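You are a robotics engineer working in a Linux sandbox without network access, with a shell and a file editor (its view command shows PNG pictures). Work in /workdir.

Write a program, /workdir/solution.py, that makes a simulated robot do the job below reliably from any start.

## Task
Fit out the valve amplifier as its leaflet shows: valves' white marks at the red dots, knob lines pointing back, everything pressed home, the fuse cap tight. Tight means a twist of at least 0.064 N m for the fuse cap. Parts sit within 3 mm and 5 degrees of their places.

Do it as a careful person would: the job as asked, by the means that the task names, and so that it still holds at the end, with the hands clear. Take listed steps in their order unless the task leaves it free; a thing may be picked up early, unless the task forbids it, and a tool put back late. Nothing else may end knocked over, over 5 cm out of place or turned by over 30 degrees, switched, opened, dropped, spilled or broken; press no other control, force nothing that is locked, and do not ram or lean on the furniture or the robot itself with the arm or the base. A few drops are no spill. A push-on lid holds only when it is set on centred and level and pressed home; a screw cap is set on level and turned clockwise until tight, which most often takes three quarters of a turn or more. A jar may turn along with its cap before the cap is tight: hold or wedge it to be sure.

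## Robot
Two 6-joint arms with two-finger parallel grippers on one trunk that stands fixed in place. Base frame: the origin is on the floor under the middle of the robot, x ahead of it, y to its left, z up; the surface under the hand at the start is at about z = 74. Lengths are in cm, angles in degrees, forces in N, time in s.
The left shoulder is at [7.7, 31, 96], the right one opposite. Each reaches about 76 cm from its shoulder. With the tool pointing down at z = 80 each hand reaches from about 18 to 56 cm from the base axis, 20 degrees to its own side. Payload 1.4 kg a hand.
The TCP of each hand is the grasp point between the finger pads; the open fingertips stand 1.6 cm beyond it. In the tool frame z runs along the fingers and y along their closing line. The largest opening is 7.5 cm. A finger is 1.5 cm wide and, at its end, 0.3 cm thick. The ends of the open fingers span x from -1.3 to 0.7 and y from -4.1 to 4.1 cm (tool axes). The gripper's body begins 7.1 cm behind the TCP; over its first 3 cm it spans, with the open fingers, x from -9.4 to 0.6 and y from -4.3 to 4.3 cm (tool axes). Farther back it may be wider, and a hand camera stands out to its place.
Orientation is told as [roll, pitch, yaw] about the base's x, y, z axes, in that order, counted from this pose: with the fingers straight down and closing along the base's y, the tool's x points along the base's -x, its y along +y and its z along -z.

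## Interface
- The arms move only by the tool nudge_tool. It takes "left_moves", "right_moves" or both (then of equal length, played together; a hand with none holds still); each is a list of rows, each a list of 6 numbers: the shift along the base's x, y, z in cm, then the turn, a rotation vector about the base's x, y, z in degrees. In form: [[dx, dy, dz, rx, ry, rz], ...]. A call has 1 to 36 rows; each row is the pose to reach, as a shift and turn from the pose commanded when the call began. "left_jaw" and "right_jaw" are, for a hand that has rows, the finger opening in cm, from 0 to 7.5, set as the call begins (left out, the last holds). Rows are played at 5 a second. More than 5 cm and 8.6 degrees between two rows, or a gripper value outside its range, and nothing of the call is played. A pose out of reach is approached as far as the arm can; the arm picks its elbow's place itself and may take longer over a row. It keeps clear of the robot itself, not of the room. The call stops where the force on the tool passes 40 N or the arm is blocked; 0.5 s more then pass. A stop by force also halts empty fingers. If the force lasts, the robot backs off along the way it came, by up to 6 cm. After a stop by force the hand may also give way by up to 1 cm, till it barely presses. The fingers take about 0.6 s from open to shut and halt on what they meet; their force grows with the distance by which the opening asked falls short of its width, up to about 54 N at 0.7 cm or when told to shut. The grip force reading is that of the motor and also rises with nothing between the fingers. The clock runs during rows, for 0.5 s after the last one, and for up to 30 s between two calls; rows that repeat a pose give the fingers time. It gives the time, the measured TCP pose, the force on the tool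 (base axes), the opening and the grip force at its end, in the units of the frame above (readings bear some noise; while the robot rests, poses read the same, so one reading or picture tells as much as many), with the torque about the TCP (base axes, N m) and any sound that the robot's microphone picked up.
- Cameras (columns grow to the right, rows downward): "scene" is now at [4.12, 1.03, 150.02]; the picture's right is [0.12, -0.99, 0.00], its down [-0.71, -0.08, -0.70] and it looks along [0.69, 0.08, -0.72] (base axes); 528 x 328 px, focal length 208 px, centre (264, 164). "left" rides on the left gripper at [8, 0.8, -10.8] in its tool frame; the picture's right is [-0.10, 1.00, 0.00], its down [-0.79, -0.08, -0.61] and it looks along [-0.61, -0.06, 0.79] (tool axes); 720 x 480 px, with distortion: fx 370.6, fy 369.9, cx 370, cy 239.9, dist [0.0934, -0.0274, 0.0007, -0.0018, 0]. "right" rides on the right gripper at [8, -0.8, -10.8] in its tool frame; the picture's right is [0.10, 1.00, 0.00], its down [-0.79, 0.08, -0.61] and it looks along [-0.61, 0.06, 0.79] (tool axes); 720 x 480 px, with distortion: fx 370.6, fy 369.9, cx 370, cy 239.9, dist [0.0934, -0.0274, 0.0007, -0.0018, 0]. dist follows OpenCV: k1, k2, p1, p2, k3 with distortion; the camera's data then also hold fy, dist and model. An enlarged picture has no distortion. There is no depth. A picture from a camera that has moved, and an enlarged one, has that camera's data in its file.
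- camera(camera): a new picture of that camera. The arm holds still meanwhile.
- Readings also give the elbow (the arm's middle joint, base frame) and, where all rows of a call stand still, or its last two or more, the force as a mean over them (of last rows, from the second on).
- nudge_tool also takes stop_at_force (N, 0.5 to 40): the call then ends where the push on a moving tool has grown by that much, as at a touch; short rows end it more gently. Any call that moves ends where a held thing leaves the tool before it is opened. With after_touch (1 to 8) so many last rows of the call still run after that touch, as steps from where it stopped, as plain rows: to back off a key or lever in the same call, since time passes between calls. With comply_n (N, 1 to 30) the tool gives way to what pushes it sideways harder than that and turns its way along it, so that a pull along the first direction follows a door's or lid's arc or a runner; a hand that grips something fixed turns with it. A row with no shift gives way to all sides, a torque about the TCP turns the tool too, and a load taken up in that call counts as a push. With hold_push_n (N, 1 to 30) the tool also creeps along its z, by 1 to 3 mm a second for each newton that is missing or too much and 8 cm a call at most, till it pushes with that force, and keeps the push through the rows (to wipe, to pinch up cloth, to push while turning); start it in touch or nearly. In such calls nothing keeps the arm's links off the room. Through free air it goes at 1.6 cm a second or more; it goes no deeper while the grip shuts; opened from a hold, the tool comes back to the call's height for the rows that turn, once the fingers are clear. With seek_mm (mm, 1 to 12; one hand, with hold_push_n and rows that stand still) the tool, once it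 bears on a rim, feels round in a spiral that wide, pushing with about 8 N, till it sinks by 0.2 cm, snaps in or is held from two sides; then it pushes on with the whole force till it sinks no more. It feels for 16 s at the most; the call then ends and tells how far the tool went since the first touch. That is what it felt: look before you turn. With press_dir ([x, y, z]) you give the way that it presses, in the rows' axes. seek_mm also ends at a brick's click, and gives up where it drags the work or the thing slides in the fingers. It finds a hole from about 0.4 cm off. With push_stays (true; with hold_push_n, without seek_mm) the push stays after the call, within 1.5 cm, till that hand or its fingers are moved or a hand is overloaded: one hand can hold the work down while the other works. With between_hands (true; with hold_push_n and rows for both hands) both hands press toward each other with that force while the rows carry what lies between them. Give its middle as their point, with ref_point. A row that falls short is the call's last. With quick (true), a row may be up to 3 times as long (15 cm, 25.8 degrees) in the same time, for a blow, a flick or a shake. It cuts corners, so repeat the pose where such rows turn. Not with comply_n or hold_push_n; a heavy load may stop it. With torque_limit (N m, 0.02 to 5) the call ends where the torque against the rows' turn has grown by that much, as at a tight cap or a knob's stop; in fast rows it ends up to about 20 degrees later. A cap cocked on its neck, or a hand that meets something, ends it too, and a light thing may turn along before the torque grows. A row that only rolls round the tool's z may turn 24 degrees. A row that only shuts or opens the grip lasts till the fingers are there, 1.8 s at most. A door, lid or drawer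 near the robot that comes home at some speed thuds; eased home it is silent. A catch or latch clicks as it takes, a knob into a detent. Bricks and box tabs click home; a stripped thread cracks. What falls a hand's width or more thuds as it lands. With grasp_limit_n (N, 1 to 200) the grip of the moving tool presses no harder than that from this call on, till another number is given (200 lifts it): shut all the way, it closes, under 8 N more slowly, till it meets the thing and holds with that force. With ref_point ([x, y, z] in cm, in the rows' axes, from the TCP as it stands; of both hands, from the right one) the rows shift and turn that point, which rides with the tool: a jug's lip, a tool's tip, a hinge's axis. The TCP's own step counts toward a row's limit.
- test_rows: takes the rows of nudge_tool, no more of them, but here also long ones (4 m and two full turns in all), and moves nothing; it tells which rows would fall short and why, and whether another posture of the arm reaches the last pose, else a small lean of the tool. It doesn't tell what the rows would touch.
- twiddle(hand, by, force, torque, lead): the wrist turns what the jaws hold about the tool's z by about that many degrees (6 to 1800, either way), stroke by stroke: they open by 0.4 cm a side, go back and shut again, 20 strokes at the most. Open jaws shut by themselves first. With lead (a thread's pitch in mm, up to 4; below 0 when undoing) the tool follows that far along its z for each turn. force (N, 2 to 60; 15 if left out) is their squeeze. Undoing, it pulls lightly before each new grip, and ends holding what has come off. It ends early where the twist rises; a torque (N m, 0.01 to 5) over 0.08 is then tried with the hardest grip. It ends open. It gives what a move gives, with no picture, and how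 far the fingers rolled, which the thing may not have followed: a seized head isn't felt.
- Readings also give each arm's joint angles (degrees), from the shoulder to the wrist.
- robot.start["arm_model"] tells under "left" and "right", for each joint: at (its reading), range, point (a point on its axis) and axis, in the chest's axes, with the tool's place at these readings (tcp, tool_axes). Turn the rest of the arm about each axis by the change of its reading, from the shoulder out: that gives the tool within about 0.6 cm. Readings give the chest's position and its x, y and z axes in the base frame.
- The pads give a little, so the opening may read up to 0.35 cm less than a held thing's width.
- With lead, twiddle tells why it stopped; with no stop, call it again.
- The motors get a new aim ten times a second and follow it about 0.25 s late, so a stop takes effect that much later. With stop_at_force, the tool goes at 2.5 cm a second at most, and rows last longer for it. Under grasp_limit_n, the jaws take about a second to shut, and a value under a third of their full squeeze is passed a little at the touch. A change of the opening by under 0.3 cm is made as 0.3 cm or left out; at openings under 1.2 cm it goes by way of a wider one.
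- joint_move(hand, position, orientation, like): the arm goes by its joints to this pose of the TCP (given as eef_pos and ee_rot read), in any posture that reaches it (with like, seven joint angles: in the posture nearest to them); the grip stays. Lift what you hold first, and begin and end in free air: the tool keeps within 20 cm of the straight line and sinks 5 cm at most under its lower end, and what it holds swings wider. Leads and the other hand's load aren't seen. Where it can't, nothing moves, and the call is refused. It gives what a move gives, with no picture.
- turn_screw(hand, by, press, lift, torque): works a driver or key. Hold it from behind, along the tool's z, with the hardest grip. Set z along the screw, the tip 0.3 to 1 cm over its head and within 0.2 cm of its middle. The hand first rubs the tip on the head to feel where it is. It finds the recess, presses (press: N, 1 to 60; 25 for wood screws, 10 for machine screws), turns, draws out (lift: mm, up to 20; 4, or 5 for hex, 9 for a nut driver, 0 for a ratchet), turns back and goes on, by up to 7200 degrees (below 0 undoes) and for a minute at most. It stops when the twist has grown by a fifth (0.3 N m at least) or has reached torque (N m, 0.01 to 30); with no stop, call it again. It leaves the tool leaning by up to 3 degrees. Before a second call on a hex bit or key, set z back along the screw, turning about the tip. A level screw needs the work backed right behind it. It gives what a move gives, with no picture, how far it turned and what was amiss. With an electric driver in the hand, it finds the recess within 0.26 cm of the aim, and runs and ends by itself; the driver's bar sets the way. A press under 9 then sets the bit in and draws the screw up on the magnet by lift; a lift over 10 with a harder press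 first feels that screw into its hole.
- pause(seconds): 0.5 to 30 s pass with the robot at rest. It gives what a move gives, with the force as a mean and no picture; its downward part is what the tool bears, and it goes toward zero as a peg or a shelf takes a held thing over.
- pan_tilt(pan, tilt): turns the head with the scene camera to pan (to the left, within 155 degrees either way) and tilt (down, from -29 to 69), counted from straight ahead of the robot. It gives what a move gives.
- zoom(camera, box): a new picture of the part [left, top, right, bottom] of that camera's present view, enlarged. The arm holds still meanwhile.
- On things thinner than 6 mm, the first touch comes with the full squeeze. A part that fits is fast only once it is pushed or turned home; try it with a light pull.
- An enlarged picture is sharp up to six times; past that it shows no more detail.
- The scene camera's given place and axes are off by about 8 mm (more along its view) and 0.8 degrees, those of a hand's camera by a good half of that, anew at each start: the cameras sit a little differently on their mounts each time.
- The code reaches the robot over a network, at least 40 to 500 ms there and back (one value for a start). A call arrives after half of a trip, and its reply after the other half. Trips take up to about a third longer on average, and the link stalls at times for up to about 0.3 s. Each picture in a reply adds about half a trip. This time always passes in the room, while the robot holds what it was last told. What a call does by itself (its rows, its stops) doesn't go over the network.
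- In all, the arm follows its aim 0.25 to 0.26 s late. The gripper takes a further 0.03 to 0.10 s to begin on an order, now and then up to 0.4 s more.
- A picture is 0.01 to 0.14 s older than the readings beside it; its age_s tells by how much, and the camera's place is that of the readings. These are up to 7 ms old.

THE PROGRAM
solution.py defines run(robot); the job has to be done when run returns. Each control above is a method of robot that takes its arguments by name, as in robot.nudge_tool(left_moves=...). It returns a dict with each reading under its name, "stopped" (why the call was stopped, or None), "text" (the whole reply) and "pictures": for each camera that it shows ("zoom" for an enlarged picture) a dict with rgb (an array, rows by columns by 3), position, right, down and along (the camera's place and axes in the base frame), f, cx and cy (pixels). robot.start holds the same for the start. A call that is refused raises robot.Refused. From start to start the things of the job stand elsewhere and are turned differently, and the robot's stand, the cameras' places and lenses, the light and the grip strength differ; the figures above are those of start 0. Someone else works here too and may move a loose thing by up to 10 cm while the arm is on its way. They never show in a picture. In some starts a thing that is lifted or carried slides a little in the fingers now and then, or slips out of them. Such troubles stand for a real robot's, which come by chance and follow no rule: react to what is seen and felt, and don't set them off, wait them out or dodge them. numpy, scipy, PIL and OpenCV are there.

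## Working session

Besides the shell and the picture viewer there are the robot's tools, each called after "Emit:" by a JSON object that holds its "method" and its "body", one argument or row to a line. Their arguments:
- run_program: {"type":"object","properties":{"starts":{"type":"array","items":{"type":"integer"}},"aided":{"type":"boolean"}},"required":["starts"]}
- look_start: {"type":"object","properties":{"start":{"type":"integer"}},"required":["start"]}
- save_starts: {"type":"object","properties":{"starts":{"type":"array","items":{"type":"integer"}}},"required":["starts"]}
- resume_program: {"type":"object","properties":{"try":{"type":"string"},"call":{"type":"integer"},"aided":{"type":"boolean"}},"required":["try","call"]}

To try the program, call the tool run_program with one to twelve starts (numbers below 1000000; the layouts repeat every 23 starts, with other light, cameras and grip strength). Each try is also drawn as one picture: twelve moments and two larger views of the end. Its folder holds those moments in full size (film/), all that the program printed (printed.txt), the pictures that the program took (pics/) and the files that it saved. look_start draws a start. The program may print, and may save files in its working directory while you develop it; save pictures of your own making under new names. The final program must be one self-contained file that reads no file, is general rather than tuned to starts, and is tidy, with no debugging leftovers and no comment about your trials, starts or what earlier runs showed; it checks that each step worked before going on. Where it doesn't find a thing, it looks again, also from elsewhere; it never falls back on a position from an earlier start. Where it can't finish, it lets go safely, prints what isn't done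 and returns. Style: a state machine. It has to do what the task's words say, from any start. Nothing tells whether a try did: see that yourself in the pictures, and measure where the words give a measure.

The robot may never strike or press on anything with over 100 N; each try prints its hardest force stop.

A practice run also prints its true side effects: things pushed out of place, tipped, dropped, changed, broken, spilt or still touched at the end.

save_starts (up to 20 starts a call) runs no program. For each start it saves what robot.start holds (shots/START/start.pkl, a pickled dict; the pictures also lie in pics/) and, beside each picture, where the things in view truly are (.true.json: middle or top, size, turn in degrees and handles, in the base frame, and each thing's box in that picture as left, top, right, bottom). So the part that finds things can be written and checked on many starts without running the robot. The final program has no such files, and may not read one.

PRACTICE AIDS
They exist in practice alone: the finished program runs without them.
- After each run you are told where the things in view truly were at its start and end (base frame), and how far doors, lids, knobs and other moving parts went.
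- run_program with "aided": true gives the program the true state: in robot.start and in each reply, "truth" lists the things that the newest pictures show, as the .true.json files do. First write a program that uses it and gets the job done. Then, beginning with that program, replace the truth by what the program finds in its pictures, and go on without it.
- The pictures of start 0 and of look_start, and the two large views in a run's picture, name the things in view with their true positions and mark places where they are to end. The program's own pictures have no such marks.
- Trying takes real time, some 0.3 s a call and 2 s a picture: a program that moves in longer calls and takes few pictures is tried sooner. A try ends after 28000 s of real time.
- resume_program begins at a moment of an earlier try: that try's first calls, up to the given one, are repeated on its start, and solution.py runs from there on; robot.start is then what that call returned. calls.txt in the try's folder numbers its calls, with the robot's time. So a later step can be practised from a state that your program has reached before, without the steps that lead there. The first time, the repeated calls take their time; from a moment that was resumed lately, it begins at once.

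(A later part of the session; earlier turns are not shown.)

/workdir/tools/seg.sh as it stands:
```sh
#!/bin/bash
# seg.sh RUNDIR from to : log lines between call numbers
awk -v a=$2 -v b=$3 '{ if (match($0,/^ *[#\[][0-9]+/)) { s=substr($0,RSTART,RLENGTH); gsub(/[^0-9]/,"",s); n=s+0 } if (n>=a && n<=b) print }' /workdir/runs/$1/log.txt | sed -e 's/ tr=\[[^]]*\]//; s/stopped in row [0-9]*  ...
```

```bash
cd /workdir && W=210 tools/seg.sh 051_start133 328 372
```

```text
 #328 nudge3 off=[ 6.04 33.58 0.32 0.13 -0.14 53.74] Fz=-2 Mz=0.01 o=0.53/24.2 T(19.3, 57.1, 81.1)/15/1 
[328] carry fuse 
 #329 nudge22 off=[ 0.11 -0.29 5.53 -0.46 -0.01 -0.25] Fz=1 Mz=0.03 o=0.5/23.3 T(38.9, 29.3, 86.5)/-40/1 
 #330 sight amplifier 0.79/532 dtool=[ 0.13 0.1 0.14 0.21 -0.28 0.16] off=[ 0.3 -0.31 5.66 -0.51 -0.36 -0.09] 0.6s
 #330 slid fuse 0.80/131 dheld=[0. 0. 0. 0. 0. 0.] off=[ 0.3 -0.31 5.66 -0.51 -0.36 -0.09] 0.9s
 #331 held fuse 0.97/127 dheld=[-0.05 0.01 -0.11 -0.24 -0.67 -0.01] off=[ 0.25 -0.31 5.56 -0.75 -1.04 -0.1 ] 0.0s
[331] align fuse 
 #332 nudge5 off=[ 0.04 -0.13 2.74 0.19 0.48 0. ] Fz=2 Mz=0.0 o=0.5/23.7 T(38.7, 29.1, 83.7)/-40/0 
 #333 nudge1 off=[ 0.06 -0.27 2.75 -0.04 0.21 0.12] Fz=2 Mz=0.0 o=0.5/23.5 T(38.8, 29.1, 83.6)/-40/0 
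 #334 nudge1 off=[ 0.18 -0.1 2.72 0.3 -0.03 0.19] Fz=1 Mz=-0.05 o=0.5/23.1 T(38.8, 29.3, 83.6)/-40/0 
 #335 nudge1 off=[ 0.11 -0.1 2.72 0.16 0.29 0.2 ] Fz=0 Mz=0.07 o=0.5/23.6 T(38.7, 29.2, 83.6)/-40/0 
 #336 sight amplifier 0.78/501 dtool=[ 0.03 -0.1 0.03 -0.12 0.12 -0.4 ] off=[ 0.05 -0.2 2.75 0.16 0.45 -0.2 ] 0.1s
 #336 slid fuse 0.81/54 dheld=[ 1.2 -0.16 1.13 -4.29 -24.21 -0.06] off=[ 1.25 -0.36 3.87 -4.18 -23.75 -0.28] 0.9s
 #337 held fuse 0.64/52 dheld=[-0.05 0.04 0.03 1.17 0.42 0. ] off=[ 1.2 -0.31 3.87 -3.02 -23.33 -0.05] 0.2s
 #338 nudge5 off=[-0.4 0.11 3.92 -2.09 0.37 2.58] Fz=1 Mz=-0.01 o=0.5/23.1 T(37.6, 28.6, 84.2)/-38/24 
 #339 nudge1 off=[-0.15 0.15 3.74 -0.81 -0.77 0.49] Fz=10 Mz=0.15 o=0.5/23.3 T(37.7, 28.9, 84.1)/-39/23 
 #340 nudge1 off=[-0.22 0.14 3.75 -0.64 -0.29 0.19] Fz=14 Mz=0.2 o=0.5/23.5 T(37.6, 28.9, 84.1)/-39/23 
 #341 sight amplifier 0.76/471 dtool=[ 0.02 0.14 0.13 0.38 -0. 0.04] off=[-0.09 0.24 3.88 -0.38 -0.56 0.23] 0.1s
 #342 nudge1 off=[-0.16 0.33 3.94 0.09 0.09 0.03] Fz=13 Mz=0.22 o=0.5/23.3 T(37.6, 28.9, 84.1)/-39/24 
 #343 nudge1 off=[-0.16 0.36 3.94 0.01 0.2 0.13] Fz=14 Mz=0.18 o=0.5/24.1 T(37.6, 28.9, 84.2)/-39/24 
 #344 nudge1 off=[-0.2 0.33 3.96 0.03 0.4 -0.07] Fz=14 Mz=0.19 o=0.5/23.7 T(37.5, 28.9, 84.2)/-39/24 
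 #345 sight amplifier 0.76/472 dtool=[ 0.03 -0.01 0.03 -0.03 0.02 -0.01] off=[-0.19 0.29 3.99 0.03 0.44 -0.08] 0.1s
 #346 nudge1 off=[-0.31 0.27 4. 0.17 0.82 0.02] Fz=15 Mz=0.09 o=0.5/23.6 T(37.5, 28.8, 84.2)/-39/25 
 #347 nudge1 off=[-0.3 0.33 4.03 0.51 1.19 0.11] Fz=15 Mz=0.17 o=0.5/23.4 T(37.5, 28.8, 84.2)/-39/25 
 #348 nudge1 off=[-0.36 0.33 4.06 0.65 1.57 0.21] Fz=14 Mz=0.13 o=0.5/23.1 T(37.4, 28.8, 84.3)/-39/25 
 #349 sight amplifier 0.78/468 dtool=[ 0.03 0.03 0.02 0.09 -0.01 -0.03] off=[-0.32 0.33 4.07 0.71 1.5 0.18] 0.1s
 #350 nudge1 off=[-0.19 0.32 3.93 0.63 0.13 0.31] Fz=17 Mz=0.18 o=0.5/23.4 T(37.5, 28.9, 84.1)/-39/24 
 #351 nudge1 off=[-0.21 0.32 3.92 0.61 0.03 0.21] Fz=17 Mz=0.16 o=0.5/23.7 T(37.5, 28.9, 84.1)/-39/24 
 #352 nudge1 off=[-0.21 0.37 3.94 0.65 0.22 -0.1 ] Fz=16 Mz=0.24 o=0.5/23.5 T(37.5, 28.9, 84.1)/-39/24 
 #353 sight amplifier 0.76/471 dtool=[ 0.02 -0. 0.02 -0.02 0. 0.05] off=[-0.2 0.35 3.96 0.63 0.24 -0.05] 0.1s
[353] insert fuse 
 #354 nudge12 off=[-0.23 0.4 3.97 0.97 0.6 -0.05] Fz=18 Mz=0.16 o=0.5/23.4 T(37.4, 28.9, 84.2)/-39/24 
 #355 nudge15 off=[-0.4 0.54 4.01 1.9 1.7 -0.08] Fz=23 Mz=0.19 o=0.5/23.3 T(37.3, 28.9, 84.3)/-39/26 
 #356 height 4.06 read 4.01 at 3.0 N T(37.3, 28.9, 84.3)/-39/26
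[356] back_off fuse 
 #357 nudge7 off=[-0.21 0.33 4.07 0.2 -0. -0.34] Fz=-1 Mz=0.04 o=0.5/22.9 T(37.4, 28.9, 84.1)/-40/24 
[357] align fuse 
 #358 nudge3 off=[-0.27 0.32 4.02 0.65 0.44 -0.05] Fz=8 Mz=0.11 o=0.5/24.0 T(37.4, 28.8, 84.2)/-39/24 
 #359 nudge1 off=[-0.3 0.32 4.01 0.89 0.81 0.05] Fz=14 Mz=0.12 o=0.5/22.7 T(37.4, 28.8, 84.2)/-39/25 
 #360 nudge1 off=[-0.35 0.4 4.05 1.46 1.35 0.03] Fz=14 Mz=0.15 o=0.5/23.1 T(37.3, 28.8, 84.3)/-39/25 
 #361 nudge1 off=[-0.24 0.28 3.93 0.3 0.08 -0.04] Fz=19 Mz=0.2 o=0.5/23.6 T(37.5, 28.8, 84.1)/-39/24 
 #362 sight amplifier 0.76/469 dtool=[-0.03 0.02 0.01 -0.01 0.08 0.04] off=[-0.25 0.31 3.93 0.35 0.14 -0. ] 0.1s
 #362 slid fuse 0.81/127 dheld=[-1.45 0.15 -0.67 2.42 25. -0.35] off=[-1.7 0.47 3.27 2.77 25.14 -0.28] 1.0s
 #363 held fuse 0.96/127 dheld=[-0.09 0.01 0.07 0.61 -1.21 0.04] off=[-1.75 0.47 3.38 3.37 23.93 -0.4 ] 0.0s
 #364 nudge5 off=[-0.37 0.17 2.93 -3.03 0.96 1.76] Fz=-1 Mz=-0.06 o=0.5/23.4 T(38.1, 29.3, 83.8)/-38/3 
 #365 nudge1 off=[-0.06 0.08 2.45 0.06 0.35 0.24] Fz=-0 Mz=0.0 o=0.5/23.4 T(38.5, 29.4, 83.3)/-40/0 
 #366 nudge1 off=[ 0.03 -0.02 2.46 0.1 -0.06 -0.22] Fz=0 Mz=0.03 o=0.5/23.6 T(38.6, 29.3, 83.4)/-40/0 
 #367 sight amplifier 0.80/481 dtool=[-0.02 0.03 0.03 -0.2 0.15 0.06] off=[ 0.02 0.01 2.49 0.06 0.19 -0.16] 0.1s
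[367] insert fuse 
 #368 nudge6 off=[-0.03 0.17 1.6 0.99 0.97 -0.11] Fz=2 Mz=0.01 o=0.5/23.7 T(38.5, 29.3, 82.5)/-40/1 
 #369 height 1.62 read 1.60 at 1.25 N T(38.5, 29.3, 82.5)/-40/1
[369] lower fuse 
 #370 nudge5 off=[-0.02 0.07 0.51 0.34 0.24 -0.05] Fz=6 Mz=0.0 o=0.5/23.9 T(38.6, 29.3, 81.4)/-40/0 
 #371 height 0.59 read 0.51 at 2.0 N T(38.6, 29.3, 81.4)/-40/0
 #372 nudge2 off=[-0.04 0.05 0.54 0.34 0.24 -0.05] Fz=1 Mz=-0.01 o=0.5/23.4 T(38.6, 29.3, 81.4)/-40/0 
```

```bash
cd /workdir && cat src/vision.py | sed -n 150,363p; du -sh runs; df -h /workdir | tail -1
```

```text
        return Marks(self.points[keep], self.tangents[keep], self.spot[keep])

    def __len__(self):
        return len(self.points)

    def moved(self, T):
        return Marks(apply(T, self.points), self.tangents @ T[:3, :3].T, self.spot)


def line_marks(start, end, spacing):
    start, end = vec(*start), vec(*end)
    count = max(1, int(np.linalg.norm(end - start) / spacing))
    return Marks(start + (end - start) * (np.arange(count)[:, None] + 0.5) / count, unit(end - start))


def ring_marks(radius, height, spacing):
    angle = np.linspace(0, 2 * np.pi, max(12, int(2 * np.pi * radius / spacing)), endpoint=False)
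    c, s = np.cos(angle), np.sin(angle)
    return Marks(np.c_[radius * c, radius * s, 0 * c + height], np.c_[-s, c, 0 * c])


def flank_marks(lower, upper, eye, spacing):
    """The two outline edges of the cone between two (radius, height) corners."""
    (r1, z1), (r2, z2) = lower, upper
    cosine = (r1 + (r2 - r1) / (z2 - z1) * (eye[2] - z1)) / max(math.hypot(eye[0], eye[1]), 1e-6)
    marks = Marks()
    if abs(cosine) < 0.97:
        for side in (-1, 1):
            a = math.atan2(eye[1], eye[0]) + side * math.acos(cosine)
            c, s = math.cos(a), math.sin(a)
            marks += line_marks((r1 * c, r1 * s, z1), (r2 * c, r2 * s, z2), spacing)
    return marks


def dome_marks(radius, base, top, eye):
    """The outline of a dome, half an ellipsoid, that rises from the height base to top."""
    size, centre = vec(radius, radius, top - base), vec(0, 0, base)
    toward = (eye - centre) / size
    far = toward @ toward
    side = unit(np.cross(UP, toward))
    up, angle = unit(np.cross(toward, side)), np.linspace(0.1, np.pi - 0.1, 24)[:, None]
    points = toward / far + math.sqrt(max(1 - 1 / far, 0)) * (np.cos(angle) * side + np.sin(angle) * up)
    return Marks(centre + size * points, unit(size * (np.cos(angle) * up - np.sin(angle) * side)))


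def normals_of(view, T, marks):
    """Pixels of the marks, their normals in the picture and the pixels to a cm there."""
    inside = apply(T, marks.points)
    pixels = view.project(inside)
    along = unit(view.project(apply(T, marks.points + 0.01 * marks.tangents)) - pixels + 1e-9)
    return pixels, along[:, ::-1] * (1, -1), view.focal[0] / inside[:, 2]


def find_edges(view, T, marks, reach):
    """For each mark the nearest strong edge across it: pixel, normal and weight."""
    pixels, normals, scale = normals_of(view, T, marks)
    span = max(1.5, reach * float(np.median(scale)))
    step = max(0.5, span / 12)
    half = int(span / step) + 6
    across = np.arange(-half, half + 1) * step
    aside = np.linspace(-1, 1, 5) * float(np.clip(0.04 * np.median(scale), 1.2, 4))
    grid = (pixels[:, None, None] + normals[:, None, None] * across[:, None, None]
            + (normals[:, ::-1] * (1, -1))[:, None, None] * aside[:, None])
    profile = view.sample(grid).mean(axis=2)
    blur = max(0.9 / step, 1.0)
    slope = np.linalg.norm(ndimage.gaussian_filter1d(profile, blur, axis=1, order=1), axis=-1) * blur
    level = ndimage.gaussian_filter1d(profile.mean(axis=-1), 2 * blur, axis=1)
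    strength = slope / (0.012 * level + 0.7)
    peak = (slope >= np.roll(slope, 1, 1)) & (slope > np.roll(slope, -1, 1)) & (np.abs(across) <= span)
    merit = peak * strength / (strength + 4) * np.exp(-(across / span) ** 2)
    row, best = np.arange(len(pixels)), np.clip(merit.argmax(axis=1), 1, len(across) - 2)
    a, b, c = (slope[row, best + k] for k in (-1, 0, 1))
    offset = across[best] + step * np.clip(0.5 * (a - c) / np.minimum(a - 2 * b + c, -1e-6), -1, 1)
    weight = np.clip((strength[row, best] - 1.0) / 2.5, 0, 1) * peak[row, best]
    return pixels + normals * offset[:, None], normals, weight


def find_spots(view, T, marks, reach):
    """For each mark the middle of the nearest dark spot in its level plane: pixel and weight."""
    found, weight = np.zeros((len(marks), 2)), np.zeros(len(marks))
    for size in np.unique(marks.spot):
        which = marks.spot == size
        step = size / 3
        half = int((reach + 2.5 * size) / step)
        axis = np.arange(-half, half + 1) * step
        grid = np.stack(np.meshgrid(axis, axis, [0.0], indexing="ij"), axis=-1)[:, :, 0]
        shade = view.sample(view.project(apply(T, marks.points[which, None, None] + grid)))[..., 1]
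        wide = ndimage.gaussian_filter(shade, (0, 4.5, 4.5), mode="nearest")
        dark = 1 - ndimage.gaussian_filter(shade, (0, 2, 2), mode="nearest") / (wide + 1)
        far = np.linalg.norm(grid, axis=-1)
        peak = (dark == ndimage.maximum_filter(dark, (1, 3, 3))) & (far <= reach + step)
        merit = peak * np.clip(dark, 0, 0.1) * np.exp(-(far / (reach + step)) ** 2)
        row = np.arange(which.sum())
        i, j = np.clip(np.unravel_index(merit.reshape(len(row), -1).argmax(axis=1), far.shape), 1, 2 * half - 1)
        middle = dark[row, i, j]
        point, roundness = marks.points[which] + grid[i, j], []
        for k, (a, c) in enumerate(((dark[row, i - 1, j], dark[row, i + 1, j]),
                                    (dark[row, i, j - 1], dark[row, i, j + 1]))):
            curve = np.minimum(a - 2 * middle + c, -1e-6)
            point[:, k] += step * np.clip(0.5 * (a - c) / curve, -1, 1)
            roundness.append(-curve)
        found[which] = view.project(apply(T, point))
        weight[which] = (np.clip((middle - 0.015) / 0.03, 0, 1) * peak[row, i, j]
                         * (np.minimum(*roundness) > 0.15 * np.maximum(*roundness)))
    return found, weight


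class Fit:
    """A model's pose in the camera's frame, the share of its marks that were met, and its covariance."""

    def __init__(self, T, support, count, covariance):
        self.T, self.support, self.count, self.covariance = T, support, count, covariance
        self.merit = support * math.sqrt(count)


def variances(*sigmas):
    return np.diag(np.square(sigmas))


def nudged(T, step):
    return T @ pose(step[:3], rot(step[3:]))


def own_step(T, start):
    """The step, in the model's own axes, that leads from start to T."""
    d = inverse(start) @ T
    return np.r_[d[:3, 3], rotvec(d[:3, :3])]


def pixel_slopes(view, T, points):
    base = view.project(apply(T, points))
    return base, np.stack([(view.project(apply(nudged(T, e * 0.01), points)) - base) / 0.01 for e in np.eye(6)], -1)


def visible_marks(view, T, marks):
    inside = apply(T, marks.points)
    return marks[view.contains(view.project(inside)) & (inside[:, 2] > 2)]


def refine(view, marks_for, T, prior, spread, reaches):
    """Move the model onto the picture's edges and spots, searching ever less far."""
    stiffness = np.linalg.inv(spread)
    support, total, normal = 0.0, 0, stiffness
    for reach in reaches:
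        marks, pairs = visible_marks(view, T, marks_for(T)), []
        edges, spots = marks[marks.spot == 0], marks[marks.spot > 0]
        total = len(edges) + 4 * len(spots)
        if total < 8:
            return Fit(T, 0.0, total, spread)
        if len(edges):
            pairs.append((edges.points, *find_edges(view, T, edges, reach), 1.0))
        if len(spots):
            found, weight = find_spots(view, T, spots, reach)
            pairs += [(spots.points, found, np.tile(axis, (len(spots), 1)), weight, 2.0) for axis in np.eye(2)]
        for _ in range(3):
            normal, pull, support = stiffness.copy(), -stiffness @ own_step(T, prior), 0.0
            for points, found, across, weight, worth in pairs:
                pixels, slopes = pixel_slopes(view, T, points)
                miss = ((found - pixels) * across).sum(axis=1)
                J = np.einsum("nk,nkp->np", across, slopes)
                noise = np.maximum(0.35 * reach * view.focal[0] / apply(T, points)[:, 2], 0.6)
                agree = weight / (1 + (miss / noise) ** 2) ** 2
                w = worth * agree / noise ** 2 / 2
                normal += J.T @ (J * w[:, None])
                pull += J.T @ (w * miss)
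                support += worth * (np.minimum(2 * weight, 1) * (np.abs(miss) < 1.5 * noise)).sum()
            T = nudged(T, np.linalg.solve(normal, pull))
    return Fit(T, support / total, total, np.linalg.inv(normal))


def evidence_maps(view, blur):
    """Blurred maps of edge direction (three tensor parts) and of small dark spots."""
    smooth = cv2.GaussianBlur(view.rgb, (0, 0), max(0.8, blur / 4))
    gain = max(0.9, blur / 4) / (0.012 * smooth.mean(axis=2) + 0.7) / 8
    gx, gy = (cv2.Sobel(smooth, cv2.CV_32F, *order) * gain[..., None] for order in ((1, 0), (0, 1)))
    tensor = np.stack([(gx * gx).sum(2), (gx * gy).sum(2), (gy * gy).sum(2)], axis=-1)
    tensor /= (tensor[..., 0] + tensor[..., 2] + 9)[..., None]
    green = cv2.GaussianBlur(view.rgb[..., 1], (0, 0), 0.7)
    size = 2 * int(2.5 * blur) + 3
    ground = cv2.morphologyEx(green, cv2.MORPH_CLOSE, np.ones((size, size), np.uint8))
    dark = np.clip(4 * (1 - green / (ground + 1)) - 0.4, 0, 1) * (ground > 0.7 * np.percentile(green, 80))
    dark = cv2.dilate(dark.astype(np.float32), np.ones((int(blur) | 1,) * 2, np.uint8))
    return cv2.GaussianBlur(np.dstack([tensor, dark]).astype(np.float32), (0, 0), 0.7 * blur)


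def search(view, marks, T, shifts, variants, grain, keep):
    """The best few poses among the variants of T, each shifted by each of the shifts (model axes)."""
    marks = visible_marks(view, T, marks)
    if len(marks) < 6:
        return [T]
    marks = marks[(marks.spot > 0) | (np.arange(len(marks)) % (1 + len(marks) // 220) == 0)]
    maps = evidence_maps(view, max(1.0, grain * view.focal[0] / np.median(apply(T, marks.points)[:, 2])))
    scores = []
    for variant in variants:
        base, slopes = pixel_slopes(view, variant, marks.points)
        nx, ny = normals_of(view, variant, marks)[1].T
        pixels = base + np.einsum("nkp,sp->snk", slopes[..., :3], shifts)
        m = view.sample(pixels, maps)
        edge = m[..., 0] * (nx * nx - 0.5 * ny * ny) + 3 * m[..., 1] * nx * ny + m[..., 2] * (ny * ny - 0.5 * nx * nx)
        scores.append((np.where(marks.spot > 0, 3 * m[..., 3], edge) * view.contains(pixels)).sum(axis=1))
    scores = np.array(scores)
    best, score, chosen = scores.argmax(axis=0), scores.max(axis=0), []
    for _ in range(keep):
        k = int(score.argmax())
        chosen.append(variants[best[k]] @ pose(shifts[k]))
        score[np.linalg.norm(shifts - shifts[k], axis=1) < 3 * grain] = -np.inf
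    return chosen


def disc(radius, step, first=(1, 0, 0), second=(0, 1, 0)):
    """A grid of shifts over a disc in the plane of two directions."""
    axis = np.arange(-int(radius / step), int(radius / step) + 1) * step
    a, b = (g.ravel() for g in np.meshgrid(axis, axis))
    return (np.outer(a, first) + np.outer(b, second))[np.hypot(a, b) <= radius]
4.9G	runs
/dev/vda        252G  6.5G   75G   8% /
```

```bash
cd /workdir && for d in runs/03[89]* runs/04* runs/05*; do [ -f $d/log.txt ] && grep -A1 " slid " $d/log.txt | grep -v '^--' | paste - - | grep -v "slid .* dheld=\[0\. 0\. 0\. 0\. 0\. 0\.\]" | sed -E 's/off=\[[^]]*\]//g; s/ +/ /g' | sed "s|^|${d:5:13} |" | cut -c1-190; done
```

```text
040_start70  #47 slid rectifier 0.69/405 dtool=[0. 0. 0. 0. 0. 0.] dheld=[-0.15 -0.87 -1.49 -8.6 0.4 -2.22] 1.6s	 #48 held rectifier 0.79/312 dtool=[0. 0. 0. 0. 0. 0.] dheld=[-0.1 -0.03 0.08
041_start100  #301 slid shield 0.78/142 dtool=[0. 0. 0. 0. 0. 0.] dheld=[ 0.08 -0.04 0.41 0.06 1.71 -0.01] 1.4s	 #302 held shield 0.95/66 dtool=[0. 0. 0. 0. 0. 0.] dheld=[ 0.28 -0.1 0. -1.29
041_start100  #311 slid shield 0.93/153 dtool=[0. 0. 0. 0. 0. 0.] dheld=[ 0.49 -0.09 -0.65 -0.74 -3.68 -0. ] 1.4s	 #312 held shield 0.98/65 dtool=[0. 0. 0. 0. 0. 0.] dheld=[-0.02 0. 0.03 0.0
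041_start105  #327 slid shield 0.88/174 dtool=[0. 0. 0. 0. 0. 0.] dheld=[ 0.31 0.04 0.06 0.34 -0.29 -0. ] 1.4s	 #328 held shield 0.88/70 dtool=[0. 0. 0. 0. 0. 0.] dheld=[-0.01 -0.01 0.02 -0.
041_start106  #92 slid output R 0.76/388 dtool=[0. 0. 0. 0. 0. 0.] dheld=[-0.18 -0.12 0.09 -1.89 -0.2 0.69] 1.7s	 #93 held output R 0.79/295 dtool=[0. 0. 0. 0. 0. 0.] dheld=[-0.12 0.01 0.1 0
041_start106  #97 slid output R 0.74/386 dtool=[0. 0. 0. 0. 0. 0.] dheld=[ 0.13 -0.03 -0.13 -0.23 -2.34 -0.83] 1.8s	 #98 held output R 0.85/296 dtool=[0. 0. 0. 0. 0. 0.] dheld=[-0.05 0.01 0.
041_start106  #152 slid output L 0.76/376 dtool=[0. 0. 0. 0. 0. 0.] dheld=[ 0.14 0.28 -0.24 2.54 -1.19 0.95] 1.9s	 #153 held output L 0.87/288 dtool=[0. 0. 0. 0. 0. 0.] dheld=[-0.02 -0.02 0.
041_start80  #116 slid output R 0.68/382 dtool=[0. 0. 0. 0. 0. 0.] dheld=[ 0.03 -0.03 0.05 -0.25 -3.91 -1.04] 1.8s	 #117 held output R 0.81/291 dtool=[0. 0. 0. 0. 0. 0.] dheld=[ 0. 0.01 -0.0
041_start80  #245 slid shield 0.86/176 dtool=[0. 0. 0. 0. 0. 0.] dheld=[ 0.37 -0.05 -0.08 -0.37 -2.74 0.01] 1.5s	 #246 held shield 0.90/70 dtool=[0. 0. 0. 0. 0. 0.] dheld=[-0.01 -0. 0.01 -0.
041_start80  #255 slid shield 0.86/178 dtool=[0. 0. 0. 0. 0. 0.] dheld=[ 0.37 -0.02 -0.18 -0.11 -2.79 0. ] 1.5s	 #256 held shield 0.83/70 dtool=[0. 0. 0. 0. 0. 0.] dheld=[-0.02 -0.01 0.02 -0
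041_start98  #134 slid output L 0.74/428 dtool=[0. 0. 0. 0. 0. 0.] dheld=[ 0.11 -0.18 0.08 -2.11 -0.7 0.33] 1.9s	 #135 held output L 0.86/323 dtool=[0. 0. 0. 0. 0. 0.] dheld=[-0.08 -0.01 0.0
044_start105  #127 slid output R 0.75/367 dtool=[0. 0. 0. 0. 0. 0.] dheld=[ 0.07 -0.05 -0.06 -1.06 -2.37 -0.94] 1.5s	 #128 held output R 0.85/276 dtool=[0. 0. 0. 0. 0. 0.] dheld=[-0.04 0.04 
044_start105  #272 slid shield 0.91/169 dtool=[0. 0. 0. 0. 0. 0.] dheld=[ 0.91 -0.11 0.02 -0.89 -7.53 0.06] 1.3s	 #273 held shield 0.99/72 dtool=[0. 0. 0. 0. 0. 0.] dheld=[-0.05 0. 0.05 0.03
044_start106  #97 slid output R 0.73/386 dtool=[0. 0. 0. 0. 0. 0.] dheld=[-0.19 0.01 0.06 -0.52 -0.11 -0.8 ] 1.7s	 #98 held output R 0.76/293 dtool=[0. 0. 0. 0. 0. 0.] dheld=[-0.14 0.02 0.14
044_start106  #101 slid output R 0.76/386 dtool=[0. 0. 0. 0. 0. 0.] dheld=[ 0.13 -0.03 -0.14 -0.18 -2.28 -0.77] 1.7s	 #102 held output R 0.81/293 dtool=[0. 0. 0. 0. 0. 0.] dheld=[-0.05 0.01 
044_start80  #164 slid output L 0.67/383 dtool=[0. 0. 0. 0. 0. 0.] dheld=[ 0.18 0.28 -0.29 1.8 -1.11 0.04] 1.7s	 #165 held output L 0.82/291 dtool=[0. 0. 0. 0. 0. 0.] dheld=[-0.06 -0.05 0.09
044_start80  #286 slid shield 0.94/175 dtool=[0. 0. 0. 0. 0. 0.] dheld=[ 0.79 0.01 0.02 0.11 -6.58 0.02] 1.3s	 #287 held shield 0.97/70 dtool=[0. 0. 0. 0. 0. 0.] dheld=[-0.03 0. 0.02 0.04 0.
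045_start100  #246 slid shield 0.95/149 dtool=[0. 0. 0. 0. 0. 0.] dheld=[ 0. 0. -0.08 -0. -0.03 0. ] 1.4s	 #247 held shield 0.97/64 dtool=[0. 0. 0. 0. 0. 0.] dheld=[-0. -0. 0.05 0. -0.02 -0.
045_start100  #283 slid shield 0.92/145 dtool=[0. 0. 0. 0. 0. 0.] dheld=[-0.15 0.03 -0.13 0.19 1.05 0. ] 1.4s	 #284 held shield 0.99/63 dtool=[0. 0. 0. 0. 0. 0.] dheld=[ 0.01 -0.01 0.13 0. -
045_start100  #305 slid shield 0.93/142 dtool=[0. 0. 0. 0. 0. 0.] dheld=[-0.12 0.06 -0.17 0.4 0.82 0. ] 1.5s	 #306 held shield 0.98/61 dtool=[0. 0. 0. 0. 0. 0.] dheld=[ 0.02 -0.01 0.07 -0.07
045_start101  #61 slid rectifier 0.70/363 dtool=[0. 0. 0. 0. 0. 0.] dheld=[ 0.07 -0.28 0.09 -2.35 -2.32 0.22] 1.8s	 #62 held rectifier 0.89/283 dtool=[0. 0. 0. 0. 0. 0.] dheld=[-0. 0. -0.01 
045_start101  #92 slid output R 0.64/414 dtool=[0. 0. 0. 0. 0. 0.] dheld=[-0.29 -0.21 0.25 -2.3 3.96 -0.11] 1.9s	 #93 held output R 0.79/317 dtool=[0. 0. 0. 0. 0. 0.] dheld=[ 0.18 0.01 -0.08
045_start101  #265 slid shield 0.88/111 dtool=[0. 0. 0. 0. 0. 0.] dheld=[-0.04 0.04 0.76 0.63 0.88 -0.04] 1.5s	 #266 held shield 0.96/79 dtool=[0. 0. 0. 0. 0. 0.] dheld=[ 0.22 -0.08 0.15 -1.
045_start104  #60 slid rectifier 0.62/362 dtool=[0. 0. 0. 0. 0. 0.] dheld=[ 0.27 -0.25 -0.02 -2.81 -2.22 -0.39] 1.7s	 #61 held rectifier 0.87/280 dtool=[0. 0. 0. 0. 0. 0.] dheld=[-0.08 -0.01
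045_start107  #308 slid fuse 0.83/126 dtool=[0. 0. 0. 0. 0. 0.] dheld=[-0.12 0.06 0.17 0.45 -0.71 0.03] 0.8s	 #309 held fuse 0.93/125 dtool=[0. 0. 0. 0. 0. 0.] dheld=[ 0.09 -0.03 -0.07 0.2 0
045_start108  #89 slid rectifier 0.68/364 dtool=[0. 0. 0. 0. 0. 0.] dheld=[ 0.15 -0.28 0.09 -2.37 -2.74 -0.09] 1.8s	 #90 held rectifier 0.90/285 dtool=[0. 0. 0. 0. 0. 0.] dheld=[-0.03 -0.01 
045_start108  #156 slid output L 0.76/418 dtool=[0. 0. 0. 0. 0. 0.] dheld=[-0.1 -0.21 0.09 -2.39 -0.25 0.07] 1.9s	 #157 held output L 0.87/324 dtool=[0. 0. 0. 0. 0. 0.] dheld=[ 0.06 0.02 -0.
045_start98  #62 slid rectifier 0.69/362 dtool=[0. 0. 0. 0. 0. 0.] dheld=[ 0.08 -0.3 0.03 -2.72 -1.51 -0.51] 1.9s	 #63 held rectifier 0.87/279 dtool=[0. 0. 0. 0. 0. 0.] dheld=[-0.04 -0.01 0.
045_start98  #270 slid shield 0.95/177 dtool=[0. 0. 0. 0. 0. 0.] dheld=[ 0.13 -0.09 0.22 -0.6 -0.45 0. ] 1.6s	 #271 held shield 0.96/71 dtool=[0. 0. 0. 0. 0. 0.] dheld=[-0.02 0. 0.02 0.05 0.
047_start100  #274 slid shield 0.97/87 dtool=[0. 0. 0. 0. 0. 0.] dheld=[-0.81 0.34 0.1 2.45 8.28 0.05] 1.4s	 #275 held shield 0.97/58 dtool=[0. 0. 0. 0. 0. 0.] dheld=[-0.33 0.01 -0.01 0.01 -
049_start100  #226 slid shield 0.93/144 dtool=[0. 0. 0. 0. 0. 0.] dheld=[-0.01 0. -0.08 -0.08 -0.13 0. ] 1.1s	 #227 held shield 1.00/63 dtool=[0. 0. 0. 0. 0. 0.] dheld=[ 0.01 -0. 0.04 0.02 -
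049_start102  #136 slid output R 0.76/388 dtool=[0. 0. 0. 0. 0. 0.] dheld=[ 0.25 -0.16 -0.23 -0.8 -1.59 -1.48] 1.7s	 #137 held output R 0.85/298 dtool=[0. 0. 0. 0. 0. 0.] dheld=[-0.05 0.04 0
049_start102  #307 slid shield 0.94/178 dtool=[0. 0. 0. 0. 0. 0.] dheld=[ 0.78 -0.09 0.04 -0.64 -5.91 -0.03] 1.3s	 #308 held shield 0.95/73 dtool=[0. 0. 0. 0. 0. 0.] dheld=[-0.03 0.01 0.03 0
049_start109  #325 slid shield 0.96/135 dtool=[0. 0. 0. 0. 0. 0.] dheld=[ 0.72 -0.23 0.65 -1.78 -5.37 0.01] 1.1s	 #326 held shield 0.97/67 dtool=[0. 0. 0. 0. 0. 0.] dheld=[-0.01 0.01 0.02 0.
049_start110  #177 slid output L 0.59/396 dtool=[0. 0. 0. 0. 0. 0.] dheld=[ 0.34 -0.03 -0.06 -0.09 -3.51 -0.91] 1.4s	 #178 held output L 0.80/295 dtool=[0. 0. 0. 0. 0. 0.] dheld=[-0.12 0.03 
049_start110  #268 slid shield 0.92/177 dtool=[0. 0. 0. 0. 0. 0.] dheld=[ 0.81 0. 0. 0.07 -6.49 0. ] 1.2s	 #269 held shield 0.97/70 dtool=[0. 0. 0. 0. 0. 0.] dheld=[-0.04 0.01 0.04 0.04 0.01
049_start111  #45 slid rectifier 0.66/388 dtool=[0. 0. 0. 0. 0. 0.] dheld=[ 0.02 -0.19 -0.02 -1.48 -0.93 1.65] 1.7s	 #46 held rectifier 0.82/301 dtool=[0. 0. 0. 0. 0. 0.] dheld=[-0.06 -0.04 
049_start111  #314 slid shield 0.82/145 dtool=[0. 0. 0. 0. 0. 0.] dheld=[ 0.02 -0.01 0.07 -0.15 -0.44 -0. ] 1.2s	 #315 held shield 1.00/80 dtool=[0. 0. 0. 0. 0. 0.] dheld=[ 0.03 -0.01 -0.01 
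049_start111  #345 slid shield 0.88/174 dtool=[0. 0. 0. 0. 0. 0.] dheld=[ 0.22 -0.13 -0.12 -0.23 0.16 0. ] 1.2s	 #346 held shield 0.96/80 dtool=[0. 0. 0. 0. 0. 0.] dheld=[ 0.01 -0. 0.06 -0.7
049_start111  #382 slid shield 0.79/175 dtool=[0. 0. 0. 0. 0. 0.] dheld=[ 0.41 -0.17 -0.14 -0.55 -1.32 -0.01] 1.2s	 #383 held shield 0.97/75 dtool=[0. 0. 0. 0. 0. 0.] dheld=[-0.02 0.01 0.07 
049_start113  #122 slid output R 0.78/385 dtool=[0. 0. 0. 0. 0. 0.] dheld=[ 0.07 -0.02 -0.02 -0.45 -3.3 -0.47] 1.6s	 #123 held output R 0.88/292 dtool=[0. 0. 0. 0. 0. 0.] dheld=[-0.03 0.01 0
049_start114  #299 slid shield 0.90/103 dtool=[0. 0. 0. 0. 0. 0.] dheld=[-0.68 0.21 -0.16 1.58 5.04 0.01] 1.1s	 #300 held shield 0.96/66 dtool=[0. 0. 0. 0. 0. 0.] dheld=[ 0.01 -0.01 0.27 -0.
049_start114  #323 slid shield 0.96/79 dtool=[0. 0. 0. 0. 0. 0.] dheld=[ 0.83 -0.17 0.74 -1.05 -5.24 0. ] 1.0s	 #324 held shield 0.95/79 dtool=[0. 0. 0. 0. 0. 0.] dheld=[ 0.04 -0.01 0.03 -0.
050_start109  #48 slid rectifier 0.70/382 dtool=[0. 0. 0. 0. 0. 0.] dheld=[-0.06 -0.17 0.2 -1.2 -0.9 -0.32] 1.8s	 #49 held rectifier 0.89/299 dtool=[0. 0. 0. 0. 0. 0.] dheld=[ 0.05 0.02 -0.0
050_start114  #45 slid rectifier 0.66/387 dtool=[0. 0. 0. 0. 0. 0.] dheld=[ 0.36 -0.01 -0.88 -0.88 -1.77 -0.02] 1.7s	 #46 held rectifier 0.83/300 dtool=[0. 0. 0. 0. 0. 0.] dheld=[-0.37 -0.1 
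050_start115  #98 slid output R 0.72/403 dtool=[0. 0. 0. 0. 0. 0.] dheld=[ 0.07 0. -0.02 0.38 -1.93 -0.31] 1.7s	 #99 held output R 0.78/311 dtool=[0. 0. 0. 0. 0. 0.] dheld=[-0.09 -0. 0.05 0.
050_start133  #182 slid output L 0.65/388 dtool=[0. 0. 0. 0. 0. 0.] dheld=[ 0.36 -0.02 -0.04 -0.11 -3.89 -0.67] 1.6s	 #183 held output L 0.82/289 dtool=[0. 0. 0. 0. 0. 0.] dheld=[-0.06 0.01 
050_start133  #289 slid shield 0.95/175 dtool=[0. 0. 0. 0. 0. 0.] dheld=[ 0.24 -0.02 -0.01 -0.2 -1.88 0.01] 1.4s	 #290 held shield 0.98/70 dtool=[0. 0. 0. 0. 0. 0.] dheld=[-0.02 0. 0.01 0.03
051_start117  #44 slid rectifier 0.76/385 dtool=[0. 0. 0. 0. 0. 0.] dheld=[-0.21 -0.05 0.1 0.48 -0.24 0.65] 1.9s	 #45 held rectifier 0.86/301 dtool=[0. 0. 0. 0. 0. 0.] dheld=[-0. -0.01 -0.01
051_start125  #290 slid shield 0.86/187 dtool=[0. 0. 0. 0. 0. 0.] dheld=[ 0.55 -0.12 0.03 -0.95 -4.3 0. ] 1.7s	 #291 held shield 0.95/71 dtool=[0. 0. 0. 0. 0. 0.] dheld=[-0.03 0.02 0.02 0.12
051_start128  #109 slid output R 0.67/388 dtool=[0. 0. 0. 0. 0. 0.] dheld=[-0.12 -0.16 0. -1.74 0.16 -1.29] 2.1s	 #110 held output R 0.75/297 dtool=[0. 0. 0. 0. 0. 0.] dheld=[-0.16 0.11 0.1 
051_start128  #220 slid driver 0.71/344 dtool=[0. 0. 0. 0. 0. 0.] dheld=[-0.14 0.14 0.22 -0.62 0.12 -3.61] 1.8s	 #221 held driver 0.84/288 dtool=[0. 0. 0. 0. 0. 0.] dheld=[-0.02 0.01 -0.03 1
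051_start129  #98 slid output R 0.68/385 dtool=[0. 0. 0. 0. 0. 0.] dheld=[-0.24 -0.13 0.07 -1.93 -0.1 2.29] 1.9s	 #99 held output R 0.86/294 dtool=[0. 0. 0. 0. 0. 0.] dheld=[-0.03 0.02 0.03 
051_start129  #204 slid driver 0.71/343 dtool=[0. 0. 0. 0. 0. 0.] dheld=[-0.05 -0.01 -0.5 -0.05 -0.06 -0.66] 1.7s	 #205 held driver 0.83/280 dtool=[0. 0. 0. 0. 0. 0.] dheld=[-0.01 0.01 -0. 0
051_start129  #557 slid small knob 0.87/142 dtool=[0. 0. 0. 0. 0. 0.] dheld=[ 0.57 -0.03 0.32 -0.86 -1.67 0.37] 0.8s	 #558 held small knob 0.94/143 dtool=[0. 0. 0. 0. 0. 0.] dheld=[-0.03 0.0
051_start133  #122 slid output R 0.72/390 dtool=[0. 0. 0. 0. 0. 0.] dheld=[ 0.05 -0.01 0.02 -0.7 -3.78 -0.21] 1.9s	 #123 held output R 0.86/296 dtool=[0. 0. 0. 0. 0. 0.] dheld=[-0.01 0. 0. -
051_start133  #285 slid shield 0.93/179 dtool=[0. 0. 0. 0. 0. 0.] dheld=[-0.58 0.07 0.06 0.52 4.17 -0. ] 1.5s	 #286 held shield 1.00/70 dtool=[0. 0. 0. 0. 0. 0.] dheld=[-0.01 0. 0.04 0.01 -0
051_start133  #295 slid shield 0.90/167 dtool=[0. 0. 0. 0. 0. 0.] dheld=[-0.72 -0.01 0.05 -0.03 5.63 -0.02] 1.6s	 #296 held shield 0.97/71 dtool=[0. 0. 0. 0. 0. 0.] dheld=[-0.02 -0. 0.03 -0.
051_start133  #336 slid fuse 0.81/54 dtool=[0. 0. 0. 0. 0. 0.] dheld=[ 1.2 -0.16 1.13 -4.29 -24.21 -0.06] 0.9s	 #337 held fuse 0.64/52 dtool=[0. 0. 0. 0. 0. 0.] dheld=[-0.05 0.04 0.03 1.17 0
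051_start133  #362 slid fuse 0.81/127 dtool=[0. 0. 0. 0. 0. 0.] dheld=[-1.45 0.15 -0.67 2.42 25. -0.35] 1.0s	 #363 held fuse 0.96/127 dtool=[0. 0. 0. 0. 0. 0.] dheld=[-0.09 0.01 0.07 0.61 -1
051_start136  #55 slid rectifier 0.72/376 dtool=[0. 0. 0. 0. 0. 0.] dheld=[-0.01 0. 0.08 0.72 -3.67 -0.05] 2.1s	 #56 held rectifier 0.88/290 dtool=[0. 0. 0. 0. 0. 0.] dheld=[ 0.04 0.01 -0.09
051_start136  #137 slid output L 0.76/400 dtool=[0. 0. 0. 0. 0. 0.] dheld=[ 0.13 -0. -0.14 0.01 -1.38 -0.37] 1.9s	 #138 held output L 0.86/305 dtool=[0. 0. 0. 0. 0. 0.] dheld=[-0.03 0.01 0.0
051_start136  #505 slid small knob 0.98/130 dtool=[0. 0. 0. 0. 0. 0.] dheld=[ 0.21 -0.33 -0.18 -1.12 -0.16 -0.41] 0.9s	 #506 held small knob 0.99/130 dtool=[0. 0. 0. 0. 0. 0.] dheld=[-0.02 0
```

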